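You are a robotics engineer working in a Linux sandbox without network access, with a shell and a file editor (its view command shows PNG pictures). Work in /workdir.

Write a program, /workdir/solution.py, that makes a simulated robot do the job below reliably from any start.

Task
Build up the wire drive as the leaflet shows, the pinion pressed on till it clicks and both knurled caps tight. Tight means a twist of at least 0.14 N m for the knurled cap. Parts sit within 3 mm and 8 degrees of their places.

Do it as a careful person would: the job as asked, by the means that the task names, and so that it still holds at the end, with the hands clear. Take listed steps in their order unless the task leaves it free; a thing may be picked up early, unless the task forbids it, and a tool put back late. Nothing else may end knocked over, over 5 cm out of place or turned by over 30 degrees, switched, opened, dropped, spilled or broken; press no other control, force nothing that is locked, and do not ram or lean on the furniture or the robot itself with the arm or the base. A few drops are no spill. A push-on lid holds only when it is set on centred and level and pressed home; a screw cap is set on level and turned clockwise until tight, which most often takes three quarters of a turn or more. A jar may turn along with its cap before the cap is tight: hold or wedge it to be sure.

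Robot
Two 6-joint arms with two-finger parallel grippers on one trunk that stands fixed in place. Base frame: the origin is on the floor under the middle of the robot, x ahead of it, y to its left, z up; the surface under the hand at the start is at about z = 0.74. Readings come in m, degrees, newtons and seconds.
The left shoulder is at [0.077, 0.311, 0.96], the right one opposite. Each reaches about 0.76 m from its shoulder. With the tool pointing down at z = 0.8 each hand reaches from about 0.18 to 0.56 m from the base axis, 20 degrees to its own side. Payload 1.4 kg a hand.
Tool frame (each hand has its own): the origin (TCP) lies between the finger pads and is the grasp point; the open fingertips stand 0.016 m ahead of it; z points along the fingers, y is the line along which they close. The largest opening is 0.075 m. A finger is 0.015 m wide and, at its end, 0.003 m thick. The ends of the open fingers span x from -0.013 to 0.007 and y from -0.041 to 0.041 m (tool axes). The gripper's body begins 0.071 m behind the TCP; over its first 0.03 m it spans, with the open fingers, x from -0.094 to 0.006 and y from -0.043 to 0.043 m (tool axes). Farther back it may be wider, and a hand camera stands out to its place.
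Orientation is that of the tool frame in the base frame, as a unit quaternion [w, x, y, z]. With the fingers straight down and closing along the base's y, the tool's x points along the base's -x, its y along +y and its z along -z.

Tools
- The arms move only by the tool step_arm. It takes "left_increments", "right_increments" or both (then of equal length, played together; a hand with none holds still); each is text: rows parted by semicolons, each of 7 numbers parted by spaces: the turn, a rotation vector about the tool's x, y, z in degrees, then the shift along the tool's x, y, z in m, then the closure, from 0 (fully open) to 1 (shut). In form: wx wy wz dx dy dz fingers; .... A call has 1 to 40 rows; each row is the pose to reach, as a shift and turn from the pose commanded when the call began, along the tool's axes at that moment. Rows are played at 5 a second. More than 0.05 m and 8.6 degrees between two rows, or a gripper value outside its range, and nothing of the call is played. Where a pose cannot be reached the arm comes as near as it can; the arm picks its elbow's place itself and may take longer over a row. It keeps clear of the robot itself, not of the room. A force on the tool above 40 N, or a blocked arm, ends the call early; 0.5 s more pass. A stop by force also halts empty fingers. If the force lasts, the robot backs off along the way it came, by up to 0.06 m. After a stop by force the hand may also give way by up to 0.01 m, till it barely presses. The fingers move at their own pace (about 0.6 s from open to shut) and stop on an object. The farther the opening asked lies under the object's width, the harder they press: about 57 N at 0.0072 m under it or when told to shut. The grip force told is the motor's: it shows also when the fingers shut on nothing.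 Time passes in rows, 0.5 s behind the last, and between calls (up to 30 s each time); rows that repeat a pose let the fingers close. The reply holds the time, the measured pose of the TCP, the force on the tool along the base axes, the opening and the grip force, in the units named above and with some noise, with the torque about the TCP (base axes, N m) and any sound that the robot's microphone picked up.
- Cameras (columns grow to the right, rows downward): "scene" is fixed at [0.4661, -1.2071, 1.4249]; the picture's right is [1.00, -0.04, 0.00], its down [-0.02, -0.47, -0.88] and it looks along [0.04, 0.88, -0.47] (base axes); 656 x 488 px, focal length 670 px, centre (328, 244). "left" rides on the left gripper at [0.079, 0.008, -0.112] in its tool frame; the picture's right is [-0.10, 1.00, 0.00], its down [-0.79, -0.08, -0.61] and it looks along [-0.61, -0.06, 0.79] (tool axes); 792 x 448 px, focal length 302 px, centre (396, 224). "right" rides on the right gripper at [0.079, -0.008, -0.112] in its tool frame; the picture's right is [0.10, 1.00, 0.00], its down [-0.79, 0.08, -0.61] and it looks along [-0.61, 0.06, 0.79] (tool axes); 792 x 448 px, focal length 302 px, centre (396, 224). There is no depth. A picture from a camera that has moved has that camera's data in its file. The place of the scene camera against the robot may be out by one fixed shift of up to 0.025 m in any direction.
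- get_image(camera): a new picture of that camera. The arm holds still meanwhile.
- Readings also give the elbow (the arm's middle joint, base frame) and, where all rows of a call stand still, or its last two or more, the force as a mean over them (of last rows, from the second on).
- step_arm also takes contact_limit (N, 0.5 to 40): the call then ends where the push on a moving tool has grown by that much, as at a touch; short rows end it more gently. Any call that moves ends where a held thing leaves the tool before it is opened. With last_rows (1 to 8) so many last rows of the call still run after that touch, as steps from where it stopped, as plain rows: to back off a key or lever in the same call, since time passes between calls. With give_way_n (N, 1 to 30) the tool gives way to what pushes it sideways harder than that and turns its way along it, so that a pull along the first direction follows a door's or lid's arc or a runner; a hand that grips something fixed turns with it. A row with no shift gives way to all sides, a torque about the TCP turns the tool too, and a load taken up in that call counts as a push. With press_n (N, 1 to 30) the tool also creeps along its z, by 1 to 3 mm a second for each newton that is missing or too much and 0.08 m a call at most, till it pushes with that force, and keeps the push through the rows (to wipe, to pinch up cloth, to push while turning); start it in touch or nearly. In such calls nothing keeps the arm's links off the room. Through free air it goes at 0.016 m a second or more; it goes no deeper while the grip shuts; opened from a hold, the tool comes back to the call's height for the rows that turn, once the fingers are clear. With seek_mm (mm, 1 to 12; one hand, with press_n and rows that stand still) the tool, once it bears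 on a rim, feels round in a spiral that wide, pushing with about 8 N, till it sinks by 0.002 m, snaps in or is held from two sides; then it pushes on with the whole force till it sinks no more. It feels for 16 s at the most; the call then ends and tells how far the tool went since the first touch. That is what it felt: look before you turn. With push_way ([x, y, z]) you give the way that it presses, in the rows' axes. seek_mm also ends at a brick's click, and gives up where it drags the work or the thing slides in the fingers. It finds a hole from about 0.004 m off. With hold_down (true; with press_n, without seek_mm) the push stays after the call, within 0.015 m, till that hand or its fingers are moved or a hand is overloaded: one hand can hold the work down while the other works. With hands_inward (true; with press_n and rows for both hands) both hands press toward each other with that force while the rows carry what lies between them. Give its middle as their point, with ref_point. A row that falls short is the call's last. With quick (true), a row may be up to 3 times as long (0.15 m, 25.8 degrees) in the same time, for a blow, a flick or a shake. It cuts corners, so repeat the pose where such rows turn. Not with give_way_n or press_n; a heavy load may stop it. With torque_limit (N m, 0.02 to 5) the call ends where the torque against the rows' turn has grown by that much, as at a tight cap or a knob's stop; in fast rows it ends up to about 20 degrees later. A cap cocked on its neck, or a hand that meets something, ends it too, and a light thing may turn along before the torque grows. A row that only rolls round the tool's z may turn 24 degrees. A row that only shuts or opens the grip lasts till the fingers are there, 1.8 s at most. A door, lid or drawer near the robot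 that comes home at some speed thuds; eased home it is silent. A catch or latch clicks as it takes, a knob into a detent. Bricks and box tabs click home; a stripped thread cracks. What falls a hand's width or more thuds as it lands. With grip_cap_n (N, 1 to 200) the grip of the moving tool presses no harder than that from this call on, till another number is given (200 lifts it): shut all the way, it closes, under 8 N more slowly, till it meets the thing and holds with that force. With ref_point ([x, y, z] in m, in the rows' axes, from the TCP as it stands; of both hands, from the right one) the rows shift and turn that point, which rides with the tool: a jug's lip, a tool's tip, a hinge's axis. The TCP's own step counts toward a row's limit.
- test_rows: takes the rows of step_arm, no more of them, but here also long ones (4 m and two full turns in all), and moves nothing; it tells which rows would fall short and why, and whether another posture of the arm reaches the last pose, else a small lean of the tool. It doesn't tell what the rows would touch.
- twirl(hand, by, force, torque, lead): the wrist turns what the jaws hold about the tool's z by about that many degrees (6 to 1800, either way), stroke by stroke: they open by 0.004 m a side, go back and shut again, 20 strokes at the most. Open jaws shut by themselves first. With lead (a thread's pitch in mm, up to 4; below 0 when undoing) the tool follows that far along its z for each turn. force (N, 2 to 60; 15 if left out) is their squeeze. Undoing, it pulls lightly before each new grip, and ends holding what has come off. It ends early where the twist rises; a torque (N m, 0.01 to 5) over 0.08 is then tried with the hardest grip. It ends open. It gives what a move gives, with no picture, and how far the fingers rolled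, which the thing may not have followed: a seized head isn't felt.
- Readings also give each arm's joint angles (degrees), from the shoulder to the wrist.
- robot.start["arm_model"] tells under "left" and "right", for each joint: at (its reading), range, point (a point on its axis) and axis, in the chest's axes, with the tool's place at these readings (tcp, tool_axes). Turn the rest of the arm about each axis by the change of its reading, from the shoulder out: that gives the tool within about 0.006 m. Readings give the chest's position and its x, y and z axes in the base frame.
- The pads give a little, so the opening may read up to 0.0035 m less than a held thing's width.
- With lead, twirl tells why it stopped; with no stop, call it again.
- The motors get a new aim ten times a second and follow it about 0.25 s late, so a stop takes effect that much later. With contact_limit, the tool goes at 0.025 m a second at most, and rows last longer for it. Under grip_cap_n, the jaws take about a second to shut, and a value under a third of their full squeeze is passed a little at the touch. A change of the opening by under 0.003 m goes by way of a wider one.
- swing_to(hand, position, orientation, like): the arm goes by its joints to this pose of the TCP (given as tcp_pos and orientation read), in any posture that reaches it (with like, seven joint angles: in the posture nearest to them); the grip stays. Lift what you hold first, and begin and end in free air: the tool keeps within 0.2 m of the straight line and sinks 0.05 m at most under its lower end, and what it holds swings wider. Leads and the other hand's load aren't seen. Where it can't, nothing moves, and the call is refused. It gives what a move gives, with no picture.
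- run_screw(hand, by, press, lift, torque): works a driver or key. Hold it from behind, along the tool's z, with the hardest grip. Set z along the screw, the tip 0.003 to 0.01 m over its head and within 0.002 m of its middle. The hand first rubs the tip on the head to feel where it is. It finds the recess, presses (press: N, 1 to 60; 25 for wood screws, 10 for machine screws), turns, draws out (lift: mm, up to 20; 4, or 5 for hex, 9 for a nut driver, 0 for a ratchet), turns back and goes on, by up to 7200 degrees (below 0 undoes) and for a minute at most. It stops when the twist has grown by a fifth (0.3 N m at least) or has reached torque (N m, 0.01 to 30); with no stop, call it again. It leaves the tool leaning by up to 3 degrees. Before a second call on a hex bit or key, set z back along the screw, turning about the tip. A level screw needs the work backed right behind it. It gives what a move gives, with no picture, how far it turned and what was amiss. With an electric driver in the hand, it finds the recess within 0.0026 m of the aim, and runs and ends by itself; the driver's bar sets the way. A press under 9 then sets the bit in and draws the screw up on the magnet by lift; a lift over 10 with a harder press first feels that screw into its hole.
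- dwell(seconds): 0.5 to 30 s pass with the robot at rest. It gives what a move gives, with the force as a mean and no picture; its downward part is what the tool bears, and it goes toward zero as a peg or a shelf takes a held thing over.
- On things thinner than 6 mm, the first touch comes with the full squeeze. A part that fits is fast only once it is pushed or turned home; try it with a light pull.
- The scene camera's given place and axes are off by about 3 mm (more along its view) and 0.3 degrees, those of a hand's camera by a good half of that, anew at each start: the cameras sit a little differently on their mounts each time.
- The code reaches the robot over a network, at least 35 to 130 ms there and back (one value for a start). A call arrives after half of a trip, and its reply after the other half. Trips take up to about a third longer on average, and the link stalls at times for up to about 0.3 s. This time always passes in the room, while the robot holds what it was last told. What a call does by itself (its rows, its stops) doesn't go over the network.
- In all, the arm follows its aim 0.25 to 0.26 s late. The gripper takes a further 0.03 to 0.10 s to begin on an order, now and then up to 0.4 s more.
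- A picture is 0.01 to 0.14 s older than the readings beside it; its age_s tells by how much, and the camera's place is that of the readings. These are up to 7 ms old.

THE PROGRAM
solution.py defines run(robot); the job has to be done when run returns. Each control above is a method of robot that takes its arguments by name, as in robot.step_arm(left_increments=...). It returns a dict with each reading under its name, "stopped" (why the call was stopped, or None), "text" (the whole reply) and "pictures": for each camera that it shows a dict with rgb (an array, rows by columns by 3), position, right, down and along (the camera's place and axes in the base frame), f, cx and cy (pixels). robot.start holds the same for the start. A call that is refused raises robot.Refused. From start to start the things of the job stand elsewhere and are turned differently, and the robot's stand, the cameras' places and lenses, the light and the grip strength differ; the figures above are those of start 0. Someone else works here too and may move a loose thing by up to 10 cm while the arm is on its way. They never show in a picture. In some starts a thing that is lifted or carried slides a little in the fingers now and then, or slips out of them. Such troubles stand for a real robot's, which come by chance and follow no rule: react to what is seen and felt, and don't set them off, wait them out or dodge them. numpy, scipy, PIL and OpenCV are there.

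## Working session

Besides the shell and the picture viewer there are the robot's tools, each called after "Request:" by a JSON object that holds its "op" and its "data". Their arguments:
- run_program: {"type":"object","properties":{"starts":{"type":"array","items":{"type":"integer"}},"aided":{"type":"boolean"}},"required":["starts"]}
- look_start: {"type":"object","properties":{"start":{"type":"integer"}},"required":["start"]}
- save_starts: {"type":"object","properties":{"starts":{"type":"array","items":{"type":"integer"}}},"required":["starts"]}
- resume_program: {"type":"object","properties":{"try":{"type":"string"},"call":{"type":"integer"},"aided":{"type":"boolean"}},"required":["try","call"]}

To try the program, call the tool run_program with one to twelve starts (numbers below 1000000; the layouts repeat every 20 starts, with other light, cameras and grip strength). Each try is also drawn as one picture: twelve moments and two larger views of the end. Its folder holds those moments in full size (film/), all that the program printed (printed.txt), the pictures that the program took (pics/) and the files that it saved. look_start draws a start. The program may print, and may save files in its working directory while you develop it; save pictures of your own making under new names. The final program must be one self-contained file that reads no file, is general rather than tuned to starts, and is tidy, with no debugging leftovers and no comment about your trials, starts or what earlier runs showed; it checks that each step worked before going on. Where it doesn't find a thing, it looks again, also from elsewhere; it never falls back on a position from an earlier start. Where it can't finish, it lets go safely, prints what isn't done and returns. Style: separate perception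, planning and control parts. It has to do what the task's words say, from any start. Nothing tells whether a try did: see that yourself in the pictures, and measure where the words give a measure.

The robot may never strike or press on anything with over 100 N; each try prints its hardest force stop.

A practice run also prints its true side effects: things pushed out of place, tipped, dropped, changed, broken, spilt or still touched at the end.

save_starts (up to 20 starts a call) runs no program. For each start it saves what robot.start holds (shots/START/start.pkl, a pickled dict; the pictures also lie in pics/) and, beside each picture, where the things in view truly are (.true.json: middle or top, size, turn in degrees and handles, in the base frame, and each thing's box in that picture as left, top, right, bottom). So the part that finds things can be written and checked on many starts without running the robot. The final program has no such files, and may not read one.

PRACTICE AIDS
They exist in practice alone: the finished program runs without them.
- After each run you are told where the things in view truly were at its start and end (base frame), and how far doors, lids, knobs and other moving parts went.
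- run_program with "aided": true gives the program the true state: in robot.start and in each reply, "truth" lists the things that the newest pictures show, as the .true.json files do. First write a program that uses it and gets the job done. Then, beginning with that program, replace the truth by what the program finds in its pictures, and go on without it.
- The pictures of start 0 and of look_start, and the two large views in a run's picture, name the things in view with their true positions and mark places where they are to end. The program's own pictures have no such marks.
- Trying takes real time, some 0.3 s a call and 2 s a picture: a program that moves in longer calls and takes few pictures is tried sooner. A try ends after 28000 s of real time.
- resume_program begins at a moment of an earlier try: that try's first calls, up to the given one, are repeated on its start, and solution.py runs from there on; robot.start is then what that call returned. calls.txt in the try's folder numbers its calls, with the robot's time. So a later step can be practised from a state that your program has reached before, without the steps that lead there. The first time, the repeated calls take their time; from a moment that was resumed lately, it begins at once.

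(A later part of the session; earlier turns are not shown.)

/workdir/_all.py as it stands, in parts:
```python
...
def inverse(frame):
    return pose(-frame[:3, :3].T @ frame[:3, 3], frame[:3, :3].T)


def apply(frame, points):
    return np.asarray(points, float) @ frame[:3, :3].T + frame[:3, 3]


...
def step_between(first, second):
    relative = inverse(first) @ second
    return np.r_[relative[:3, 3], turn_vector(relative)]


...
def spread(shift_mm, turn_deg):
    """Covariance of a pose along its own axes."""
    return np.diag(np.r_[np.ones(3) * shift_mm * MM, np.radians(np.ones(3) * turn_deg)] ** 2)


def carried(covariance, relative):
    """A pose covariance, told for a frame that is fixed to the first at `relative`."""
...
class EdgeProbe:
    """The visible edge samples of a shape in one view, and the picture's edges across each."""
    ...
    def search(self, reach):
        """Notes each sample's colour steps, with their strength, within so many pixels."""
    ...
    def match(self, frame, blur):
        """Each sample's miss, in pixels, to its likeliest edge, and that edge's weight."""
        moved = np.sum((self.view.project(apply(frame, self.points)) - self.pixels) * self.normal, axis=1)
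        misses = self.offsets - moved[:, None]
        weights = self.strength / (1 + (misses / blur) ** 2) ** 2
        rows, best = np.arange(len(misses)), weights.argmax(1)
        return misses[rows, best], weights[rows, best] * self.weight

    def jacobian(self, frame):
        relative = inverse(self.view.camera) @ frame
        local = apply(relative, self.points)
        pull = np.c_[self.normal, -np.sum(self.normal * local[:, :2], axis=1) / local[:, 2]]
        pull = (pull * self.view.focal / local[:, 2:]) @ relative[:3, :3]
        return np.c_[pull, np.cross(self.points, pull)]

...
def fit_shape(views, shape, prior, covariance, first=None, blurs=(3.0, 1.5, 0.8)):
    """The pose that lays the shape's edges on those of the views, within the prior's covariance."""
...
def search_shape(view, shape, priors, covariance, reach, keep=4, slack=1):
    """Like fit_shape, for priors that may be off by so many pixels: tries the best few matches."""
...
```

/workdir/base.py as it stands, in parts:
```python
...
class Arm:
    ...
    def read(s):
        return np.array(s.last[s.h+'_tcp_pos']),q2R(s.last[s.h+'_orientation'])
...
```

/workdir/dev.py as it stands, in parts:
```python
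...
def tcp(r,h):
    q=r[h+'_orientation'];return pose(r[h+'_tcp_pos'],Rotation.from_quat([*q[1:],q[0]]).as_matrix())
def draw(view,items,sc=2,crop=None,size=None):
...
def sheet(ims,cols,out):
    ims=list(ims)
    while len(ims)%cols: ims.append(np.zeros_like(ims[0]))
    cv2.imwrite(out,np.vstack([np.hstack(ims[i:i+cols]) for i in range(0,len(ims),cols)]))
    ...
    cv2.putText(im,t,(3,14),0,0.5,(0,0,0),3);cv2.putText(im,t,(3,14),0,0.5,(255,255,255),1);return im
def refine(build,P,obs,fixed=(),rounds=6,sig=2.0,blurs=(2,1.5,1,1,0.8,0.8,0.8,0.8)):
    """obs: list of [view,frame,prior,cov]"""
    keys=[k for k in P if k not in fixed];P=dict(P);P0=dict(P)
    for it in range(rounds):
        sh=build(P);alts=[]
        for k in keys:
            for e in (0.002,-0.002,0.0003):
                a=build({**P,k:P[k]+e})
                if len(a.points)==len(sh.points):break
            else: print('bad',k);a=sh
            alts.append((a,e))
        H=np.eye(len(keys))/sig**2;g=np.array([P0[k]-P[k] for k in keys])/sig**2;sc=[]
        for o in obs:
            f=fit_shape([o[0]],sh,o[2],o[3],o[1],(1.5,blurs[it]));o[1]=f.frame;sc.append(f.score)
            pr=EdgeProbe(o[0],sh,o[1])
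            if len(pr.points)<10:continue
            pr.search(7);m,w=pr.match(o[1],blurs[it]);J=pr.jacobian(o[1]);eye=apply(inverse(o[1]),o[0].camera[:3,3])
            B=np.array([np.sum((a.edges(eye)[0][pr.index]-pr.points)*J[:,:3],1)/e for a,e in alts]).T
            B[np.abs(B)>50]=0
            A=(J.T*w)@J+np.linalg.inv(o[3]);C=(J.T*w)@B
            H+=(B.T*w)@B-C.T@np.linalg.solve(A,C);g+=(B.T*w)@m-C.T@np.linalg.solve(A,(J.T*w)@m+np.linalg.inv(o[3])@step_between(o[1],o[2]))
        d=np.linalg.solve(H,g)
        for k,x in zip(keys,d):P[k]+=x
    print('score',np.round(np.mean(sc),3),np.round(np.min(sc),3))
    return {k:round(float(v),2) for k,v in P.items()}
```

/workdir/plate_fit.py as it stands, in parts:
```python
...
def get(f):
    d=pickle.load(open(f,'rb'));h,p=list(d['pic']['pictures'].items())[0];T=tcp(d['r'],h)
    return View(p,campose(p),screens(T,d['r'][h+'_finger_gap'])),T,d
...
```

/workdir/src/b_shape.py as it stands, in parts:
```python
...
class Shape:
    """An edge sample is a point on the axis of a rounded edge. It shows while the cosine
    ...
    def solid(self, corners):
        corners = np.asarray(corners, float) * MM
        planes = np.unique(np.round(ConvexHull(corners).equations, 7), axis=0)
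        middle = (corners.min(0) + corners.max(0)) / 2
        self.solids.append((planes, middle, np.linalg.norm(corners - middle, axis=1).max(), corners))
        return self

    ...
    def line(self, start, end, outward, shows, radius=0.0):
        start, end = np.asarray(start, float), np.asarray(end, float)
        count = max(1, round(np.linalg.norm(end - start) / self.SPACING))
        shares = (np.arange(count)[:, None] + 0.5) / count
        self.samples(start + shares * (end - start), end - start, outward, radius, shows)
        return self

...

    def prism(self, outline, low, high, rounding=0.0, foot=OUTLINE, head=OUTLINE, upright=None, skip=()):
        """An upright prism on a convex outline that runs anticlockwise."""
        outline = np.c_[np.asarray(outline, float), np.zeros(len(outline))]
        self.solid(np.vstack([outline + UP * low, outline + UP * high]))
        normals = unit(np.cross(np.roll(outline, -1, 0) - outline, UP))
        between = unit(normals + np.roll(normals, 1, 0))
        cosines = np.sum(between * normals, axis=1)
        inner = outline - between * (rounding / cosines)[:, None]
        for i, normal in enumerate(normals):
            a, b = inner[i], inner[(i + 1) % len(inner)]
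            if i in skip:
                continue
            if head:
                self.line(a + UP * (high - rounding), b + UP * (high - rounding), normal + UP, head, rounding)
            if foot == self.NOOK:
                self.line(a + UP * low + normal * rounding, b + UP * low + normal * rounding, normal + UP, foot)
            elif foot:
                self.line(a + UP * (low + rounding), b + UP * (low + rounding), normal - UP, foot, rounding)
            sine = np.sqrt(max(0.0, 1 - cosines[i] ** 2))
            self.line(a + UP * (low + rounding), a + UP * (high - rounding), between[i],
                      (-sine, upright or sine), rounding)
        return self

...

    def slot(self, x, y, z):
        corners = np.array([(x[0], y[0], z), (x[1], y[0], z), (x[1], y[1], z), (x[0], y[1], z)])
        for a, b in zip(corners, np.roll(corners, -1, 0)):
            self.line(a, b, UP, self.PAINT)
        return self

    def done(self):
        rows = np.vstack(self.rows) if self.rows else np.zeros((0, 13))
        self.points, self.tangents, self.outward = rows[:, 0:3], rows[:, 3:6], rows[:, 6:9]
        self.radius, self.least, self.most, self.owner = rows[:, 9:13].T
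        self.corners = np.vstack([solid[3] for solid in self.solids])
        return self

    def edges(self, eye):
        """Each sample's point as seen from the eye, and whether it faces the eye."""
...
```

View /workdir/v/a.png

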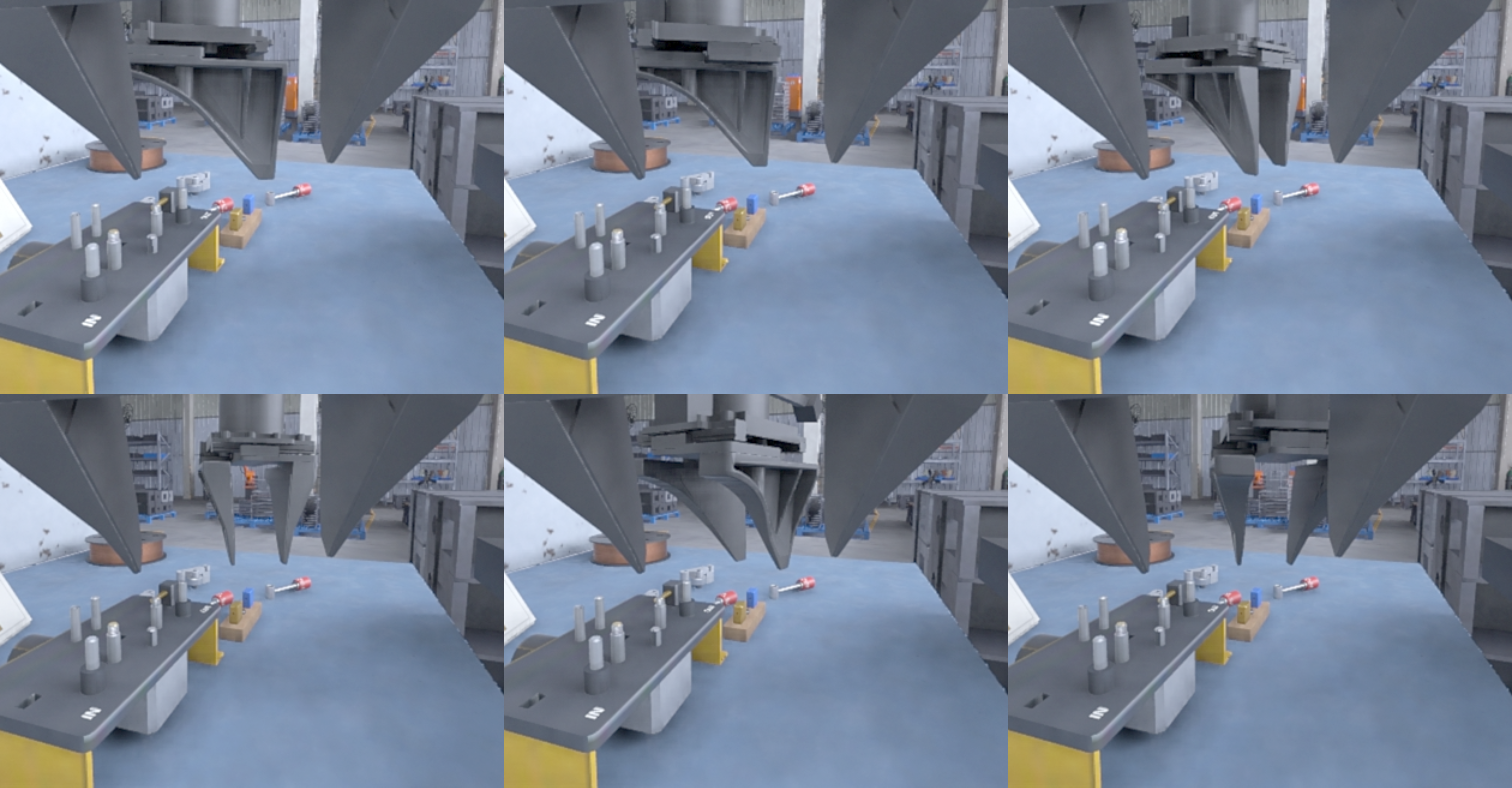

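```bash
cd /workdir; python3 - <<'E'
s=open('src/b_shape.py').read()
a=s.index("    def prism(");b=s.index("    def slot(")
s=s[:a]+'''    def block(self, corners, rounding=0.0, creases=False, bare=lambda middle: False):
        """The convex hull of the corners, grown by the rounding. `bare` leaves edges out."""
        corners = np.asarray(corners, float)
        self.solid(corners + rounding * np.sign(corners - corners.mean(0)))
        hull = ConvexHull(corners)
        normals = {}
        for face, plane in zip(hull.simplices, hull.equations):
            for pair in itertools.combinations(sorted(face), 2):
                normals.setdefault(pair, []).append(plane[:3])
        for (i, j), (first, second) in sorted(normals.items()):
            sine = np.linalg.norm(first - second) / 2
            if sine > 0.15 and not bare((corners[i] + corners[j]) / 2):
                self.line(corners[i], corners[j], first + second, (-sine, 1.1 if creases else sine), rounding)
        return self

    def prism(self, outline, low, high, **options):
        return self.block([(x, y, z) for z in (low, high) for x, y in outline], **options)

    def box(self, x, y, z, rounding=0.0, **options):
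        core = [(low + rounding, high - rounding) for low, high in (x, y, z)]
        return self.block(list(itertools.product(*core)), rounding, **options)

'''+s[b:]
open('src/b_shape.py','w').write(s)
s=open('dev.py').read()
a=s.index("def refine(")
s=s[:a]+'''def refine(build,P,obs,fixed=(),rounds=6,sig=2.0,blurs=(2,1.5,1,1,0.8,0.8,0.8,0.8),key=lambda o:()):
    """obs: list of [view,frame,prior,cov]"""
    keys=[k for k in P if k not in fixed];P=dict(P);P0=dict(P)
    for it in range(rounds):
        B_={}
        for kk in set(map(key,obs)):
          sh=build(P,*kk);alts=[]
          for k in keys:
            for e in (0.002,-0.002,0.0003):
                a=build({**P,k:P[k]+e},*kk)
                if len(a.points)==len(sh.points):break
            else: print('bad',k);a=sh
            alts.append((a,e))
          B_[kk]=sh,alts
        H=np.eye(len(keys))/sig**2;g=np.array([P0[k]-P[k] for k in keys])/sig**2;sc=[]
        for o in obs:
            sh,alts=B_[key(o)]
            f=fit_shape([o[0]],sh,o[2],o[3],o[1],(1.5,blurs[it]));o[1]=f.frame;sc.append(f.score)
            pr=EdgeProbe(o[0],sh,o[1])
            if len(pr.points)<10:continue
            pr.search(9);m,w=pr.match(o[1],blurs[it]);J=pr.jacobian(o[1]);eye=apply(inverse(o[1]),o[0].camera[:3,3])
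            B=np.array([np.sum((a.edges(eye)[0][pr.index]-pr.points)*J[:,:3],1)/e for a,e in alts]).T
            B[np.abs(B)>50]=0
            A=(J.T*w)@J+np.linalg.inv(o[3]);C=(J.T*w)@B
            H+=(B.T*w)@B-C.T@np.linalg.solve(A,C);g+=(B.T*w)@m-C.T@np.linalg.solve(A,(J.T*w)@m+np.linalg.inv(o[3])@step_between(o[1],o[2]))
        d=np.linalg.solve(H,g)
        for k,x in zip(keys,d):P[k]+=x
    print('score',np.round(np.mean(sc),3),np.round(np.min(sc),3))
    return {k:round(float(v),2) for k,v in P.items()}
'''
open('dev.py','w').write(s)
E
cat > fing_fit.py <<'E'
from dev import *
from plate_fit import screens,get
np.set_printoptions(precision=2,suppress=True,linewidth=200)
P=dict(zt=16,xb=-5,xf=5,tt=3,xb2=-40,xf2=7,tf=21,tb=18,yi=0.,yi2=0.)
def build(P,gap):
    globals().update(P);S=Shape()
    for s in(1,-1):
        c=[(xb,yi,zt),(xf,yi,zt),(xb,tt,zt),(xf,tt,zt),(xb2,yi2,-40),(xf2,yi2,-40),(xb2,tb,-40),(xf2,tf,-40)]
        S.block([(x,s*(y+gap/2),z) for x,y,z in c],bare=lambda m:m[2]<-39)
    return S.done()
obs=[]
for n in range(6):
    v,T,d=get(f'runs/007_start0/fl{n}.pkl');Tr=tcp(d['r'],'right');g=round(d['r']['right_finger_gap']*1e3,1)
    v.screens=[(s,f,0.0) for s,f,m in v.screens]
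    ft=search_shape(v,build(P,g),[Tr],spread(8,3),25,4,2);obs.append([v,ft.frame,Tr,spread(8,3),g]);print(ft.score)
for h in('left','right'):
  for g in(0,0.3,0.6,0.8):
    v,T,d=get(f'runs/007_start0/own_{h}{g}.pkl');v.screens=[];g=round(d['r'][h+'_finger_gap']*1e3,1)
    cov=carried(spread(1.5,0.15),inverse(v.camera)@T)
    ft=search_shape(v,build(P,g),[T],cov,8,3,2);obs.append([v,ft.frame,T,cov,g])
P=refine(build,P,obs,fixed=('zt','yi'),rounds=8,sig=4,key=lambda o:(o[4],),blurs=(4,3,3,2,2,1,1,1));print(P)
for o in obs[6:]:print(o[4],step_between(o[2],o[1])[:3]*1e3,np.degrees(step_between(o[2],o[1])[3:]))
for o in obs:o[0].rgb=(255*(o[0].rgb/255.)**0.6).astype(np.uint8)
sheet([draw(o[0],[(build(P,o[4]),o[1])],3,'all',(500,330)) for o in (obs[0],obs[3],obs[4],obs[6],obs[8],obs[11])],3,'v/a.png')
E
python3 fing_fit.py
```

```text
0.6301335729424816
0.6578045466429583
0.7666544066188568
0.715638948626698
0.7102577714463809
0.7250688291582965
score 0.727 0.652
{'zt': 16.0, 'xb': -8.1, 'xf': 2.81, 'tt': -0.07, 'xb2': -53.08, 'xf2': 7.26, 'tf': 18.15, 'tb': 13.94, 'yi': 0.0, 'yi2': 1.88}
75.2 [-0.33 -0.49 -2.09] [ 0.02 -0.02 -0.01]
53.2 [-0.5  -0.27 -1.71] [-0.01 -0.07  0.01]
30.0 [-0.27 -0.35 -2.05] [ 0.02 -0.09  0.01]
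15.2 [-1.13 -0.41 -0.57] [ 0.01 -0.08  0.01]
75.0 [ 0.26 -0.24  1.09] [ 0.07  0.05 -0.03]
53.3 [-0.35 -0.12  1.66] [-0.01  0.01  0.06]
30.0 [-0.01 -0.1   0.74] [ 0.09 -0.02  0.01]
15.1 [-0.39 -0.12  1.28] [ 0.06 -0.02  0.07]
```

View /workdir/v/a.png

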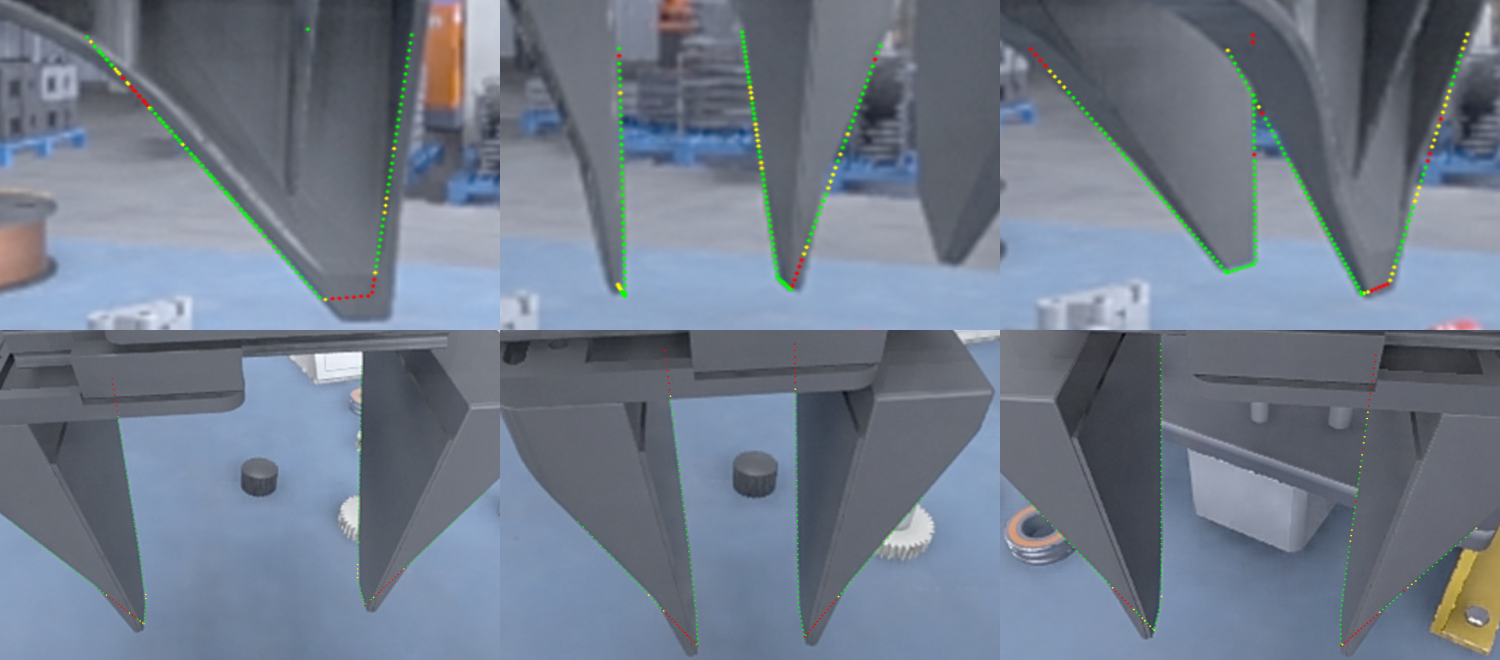

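```bash
cd /workdir; ls; ls src runs v | head -100; cat src/a_geometry.py; cat src/b_shape.py
```

```text
__pycache__
_all.py
ba0.py
base.py
crop.py
dev.py
fing_fit.py
intr.py
kd.pkl
kin.py
kinfit.py
kinfit2.py
mont.py
ortho.py
parts_view.py
pics
plate.pkl
plate2.pkl
plate2.py
plate_fit.py
runs
shots
show.py
solution.py
src
start0
t1.py
v
runs:
002_start1
003_start0
004_start0
005_start0
005_start10
005_start6
006_start0
007_start0

src:
a_geometry.py
b_shape.py
d_fit.py

v:
a.png
b.png
import itertools

import cv2
import numpy as np
from scipy.spatial import ConvexHull
from scipy.spatial.transform import Rotation

MM = 1e-3
UP = np.array([0.0, 0.0, 1.0])


# ----------------------------------------------------------------------------
# Geometry. Poses are 4 x 4 matrices; lengths are in m, and angles in degrees
# except within rotation vectors.
# ----------------------------------------------------------------------------

def unit(v):
    v = np.asarray(v, float)
    return v / np.maximum(np.linalg.norm(v, axis=-1, keepdims=True), 1e-12)


def wrap(angle):
    return (angle + 180.0) % 360.0 - 180.0


def turn(vector):
    return cv2.Rodrigues(np.asarray(vector, float))[0]


def turn_vector(matrix):
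    return Rotation.from_matrix(matrix[:3, :3]).as_rotvec()


def turn_z(angle):
    return turn(UP * np.radians(angle))


def pose(position=(0.0, 0.0, 0.0), rotation=None):
    result = np.eye(4)
    result[:3, 3] = position
    if rotation is not None:
        result[:3, :3] = rotation
    return result


def level_pose(position, yaw=0.0):
    return pose(position, turn_z(yaw))


def inverse(frame):
    return pose(-frame[:3, :3].T @ frame[:3, 3], frame[:3, :3].T)


def apply(frame, points):
    return np.asarray(points, float) @ frame[:3, :3].T + frame[:3, 3]


def shifted(frame, offset):
    return pose(frame[:3, 3] + offset, frame[:3, :3])


def raised(frame, height):
    return shifted(frame, UP * height)


def turned_about(frame, point, rotation):
    return pose(point + rotation @ (frame[:3, 3] - point), rotation @ frame[:3, :3])


def nudged(frame, step):
    """The frame after a small shift and turn along its own axes."""
    return frame @ pose(step[:3], turn(step[3:]))


def step_between(first, second):
    relative = inverse(first) @ second
    return np.r_[relative[:3, 3], turn_vector(relative)]


def distance_between(first, second):
    """How far two poses lie apart: a length and an angle."""
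    step = step_between(first, second)
    return np.linalg.norm(step[:3]), np.degrees(np.linalg.norm(step[3:]))


def blend(first, second, share):
    return nudged(first, share * step_between(first, second))


def yaw_of(frame):
    return np.degrees(np.arctan2(frame[1, 0] - frame[0, 1], frame[0, 0] + frame[1, 1]))


def lean_of(frame):
    return np.degrees(np.arccos(np.clip(frame[2, 2], -1.0, 1.0)))


def spread(shift_mm, turn_deg):
    """Covariance of a pose along its own axes."""
    return np.diag(np.r_[np.ones(3) * shift_mm * MM, np.radians(np.ones(3) * turn_deg)] ** 2)


def carried(covariance, relative):
    """A pose covariance, told for a frame that is fixed to the first at `relative`."""
    back = relative[:3, :3].T
    x, y, z = relative[:3, 3]
    lever = np.array([[0, z, -y], [-z, 0, x], [y, -x, 0]])
    change = np.block([[back, back @ lever], [np.zeros((3, 3)), back]])
    return change @ covariance @ change.T


# ----------------------------------------------------------------------------
# Shapes: convex solids, for hiding and collisions, and the edges they show.
# Their figures are given in mm.
# ----------------------------------------------------------------------------

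class Shape:
    """An edge sample is a point on the axis of a rounded edge. It shows while the cosine
    between its outward direction and the direction to the eye lies within its range."""

    SPACING = 1.6
    OUTLINE, CREASE, NOOK, PAINT = (-0.72, 0.72), (-0.72, 1.1), (0.72, 1.1), (0.1, 1.1)

    def __init__(self):
        self.solids, self.rows = [], []

    def solid(self, corners):
        corners = np.asarray(corners, float) * MM
        planes = np.unique(np.round(ConvexHull(corners).equations, 7), axis=0)
        middle = (corners.min(0) + corners.max(0)) / 2
        self.solids.append((planes, middle, np.linalg.norm(corners - middle, axis=1).max(), corners))
        return self

    def samples(self, points, tangents, outward, radius, shows):
        count = len(points)
        full = [np.broadcast_to(a, (count, 3)) for a in (np.asarray(points) * MM, unit(tangents), unit(outward))]
        rest = np.tile([radius * MM, *shows, len(self.solids) - 1], (count, 1))
        self.rows.append(np.hstack(full + [rest]))

    def line(self, start, end, outward, shows, radius=0.0):
        start, end = np.asarray(start, float), np.asarray(end, float)
        count = max(1, round(np.linalg.norm(end - start) / self.SPACING))
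        shares = (np.arange(count)[:, None] + 0.5) / count
        self.samples(start + shares * (end - start), end - start, outward, radius, shows)
        return self

    @staticmethod
    def spokes(axis, count):
        first = unit(np.cross(axis, [1, 0, 0] if abs(axis[0]) < 0.9 else [0, 1, 0]))
        angles = np.arange(count)[:, None] * 2 * np.pi / count
        return np.cos(angles) * first + np.sin(angles) * np.cross(axis, first)

    def ring(self, middle, radius, shows, outward=0.0, axis=UP, rounding=0.0, upward=1.0):
        spokes = self.spokes(axis, max(16, 4 * round(2 * np.pi * radius / self.SPACING / 4)))
        self.samples(middle + spokes * radius, np.cross(axis, spokes),
                     outward * spokes + upward * axis, rounding, shows)
        return self

    def rod(self, start, end, radius, rounding=0.0, foot=OUTLINE, head=OUTLINE, sides=True):
        start, end = np.asarray(start, float), np.asarray(end, float)
        axis = unit(end - start)
        spokes = self.spokes(axis, 12) * radius
        self.solid(np.vstack([start + spokes, end + spokes]))
        for spoke in self.spokes(axis, 4) if sides else ():
            self.line(start + axis * rounding, end - axis * rounding, spoke, (-0.7071, 0.7071), radius)
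        if head:
            self.ring(end - axis * rounding, radius - rounding, head, 1.0, axis, rounding)
        if foot == self.NOOK:
            self.ring(start, radius, foot, 1.0, axis)
        elif foot:
            self.ring(start + axis * rounding, radius - rounding, foot, 1.0, axis, rounding, -1.0)
        return self

    def pin(self, x, y, radius, low, high, rounding=0.0, **ends):
        return self.rod((x, y, low), (x, y, high), radius, rounding, **ends)

    def block(self, corners, rounding=0.0, creases=False, bare=lambda middle: False):
        """The convex hull of the corners, grown by the rounding. `bare` leaves edges out."""
        corners = np.asarray(corners, float)
        self.solid(corners + rounding * np.sign(corners - corners.mean(0)))
        hull = ConvexHull(corners)
        normals = {}
        for face, plane in zip(hull.simplices, hull.equations):
            for pair in itertools.combinations(sorted(face), 2):
                normals.setdefault(pair, []).append(plane[:3])
        for (i, j), (first, second) in sorted(normals.items()):
            sine = np.linalg.norm(first - second) / 2
            if sine > 0.15 and not bare((corners[i] + corners[j]) / 2):
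                self.line(corners[i], corners[j], first + second, (-sine, 1.1 if creases else sine), rounding)
        return self

    def prism(self, outline, low, high, **options):
        return self.block([(x, y, z) for z in (low, high) for x, y in outline], **options)

    def box(self, x, y, z, rounding=0.0, **options):
        core = [(low + rounding, high - rounding) for low, high in (x, y, z)]
        return self.block(list(itertools.product(*core)), rounding, **options)

    def slot(self, x, y, z):
        corners = np.array([(x[0], y[0], z), (x[1], y[0], z), (x[1], y[1], z), (x[0], y[1], z)])
        for a, b in zip(corners, np.roll(corners, -1, 0)):
            self.line(a, b, UP, self.PAINT)
        return self

    def done(self):
        rows = np.vstack(self.rows) if self.rows else np.zeros((0, 13))
        self.points, self.tangents, self.outward = rows[:, 0:3], rows[:, 3:6], rows[:, 6:9]
        self.radius, self.least, self.most, self.owner = rows[:, 9:13].T
        self.corners = np.vstack([solid[3] for solid in self.solids])
        return self

    def edges(self, eye):
        """Each sample's point as seen from the eye, and whether it faces the eye."""
        sight = eye - self.points
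        sight -= self.tangents * np.sum(sight * self.tangents, axis=1, keepdims=True)
        reach = np.linalg.norm(sight, axis=1, keepdims=True)
        sight /= reach
        facing = np.sum(sight * self.outward, axis=1)
        side = np.cross(self.tangents, sight)
        side *= np.where(np.sum(side * self.outward, axis=1) < 0, -1.0, 1.0)[:, None]
        radius = self.radius[:, None]
        return self.points + radius * unit(side + sight * radius / reach), (facing > self.least) & (facing <= self.most)

    def hides(self, eye, points, margin=-0.3 * MM, owner=None):
        """Which points lie behind this shape, grown by the margin."""
        hidden = np.zeros(len(points), bool)
        rays = points - eye
        lengths = np.linalg.norm(rays, axis=1)
        for index, (planes, middle, size, _) in enumerate(self.solids):
            along = rays @ (middle - eye) / lengths
            near = np.sum((middle - eye) ** 2) - along ** 2 < (size + abs(margin)) ** 2
            near = np.flatnonzero(near & ~hidden if owner is None else near & ~hidden & (owner != index))
            if len(near):
                rate = rays[near] @ planes[:, :3].T
                rate[np.abs(rate) < 1e-12] = 1e-12
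                meets = (margin - planes[:, :3] @ eye - planes[:, 3]) / rate
                enters = np.where(rate < 0, meets, 0.0).max(1)
                leaves = np.where(rate > 0, meets, np.inf).min(1)
                hidden[near] = (enters < leaves) & (enters < 1 - 0.5 * MM / lengths[near])
        return hidden

    def gap(self, points):
        """Roughly the least distance of the points from this shape; below 0 within it."""
        return min((points @ planes[:, :3].T + planes[:, 3]).max(1).min() for planes, *_ in self.solids)
```

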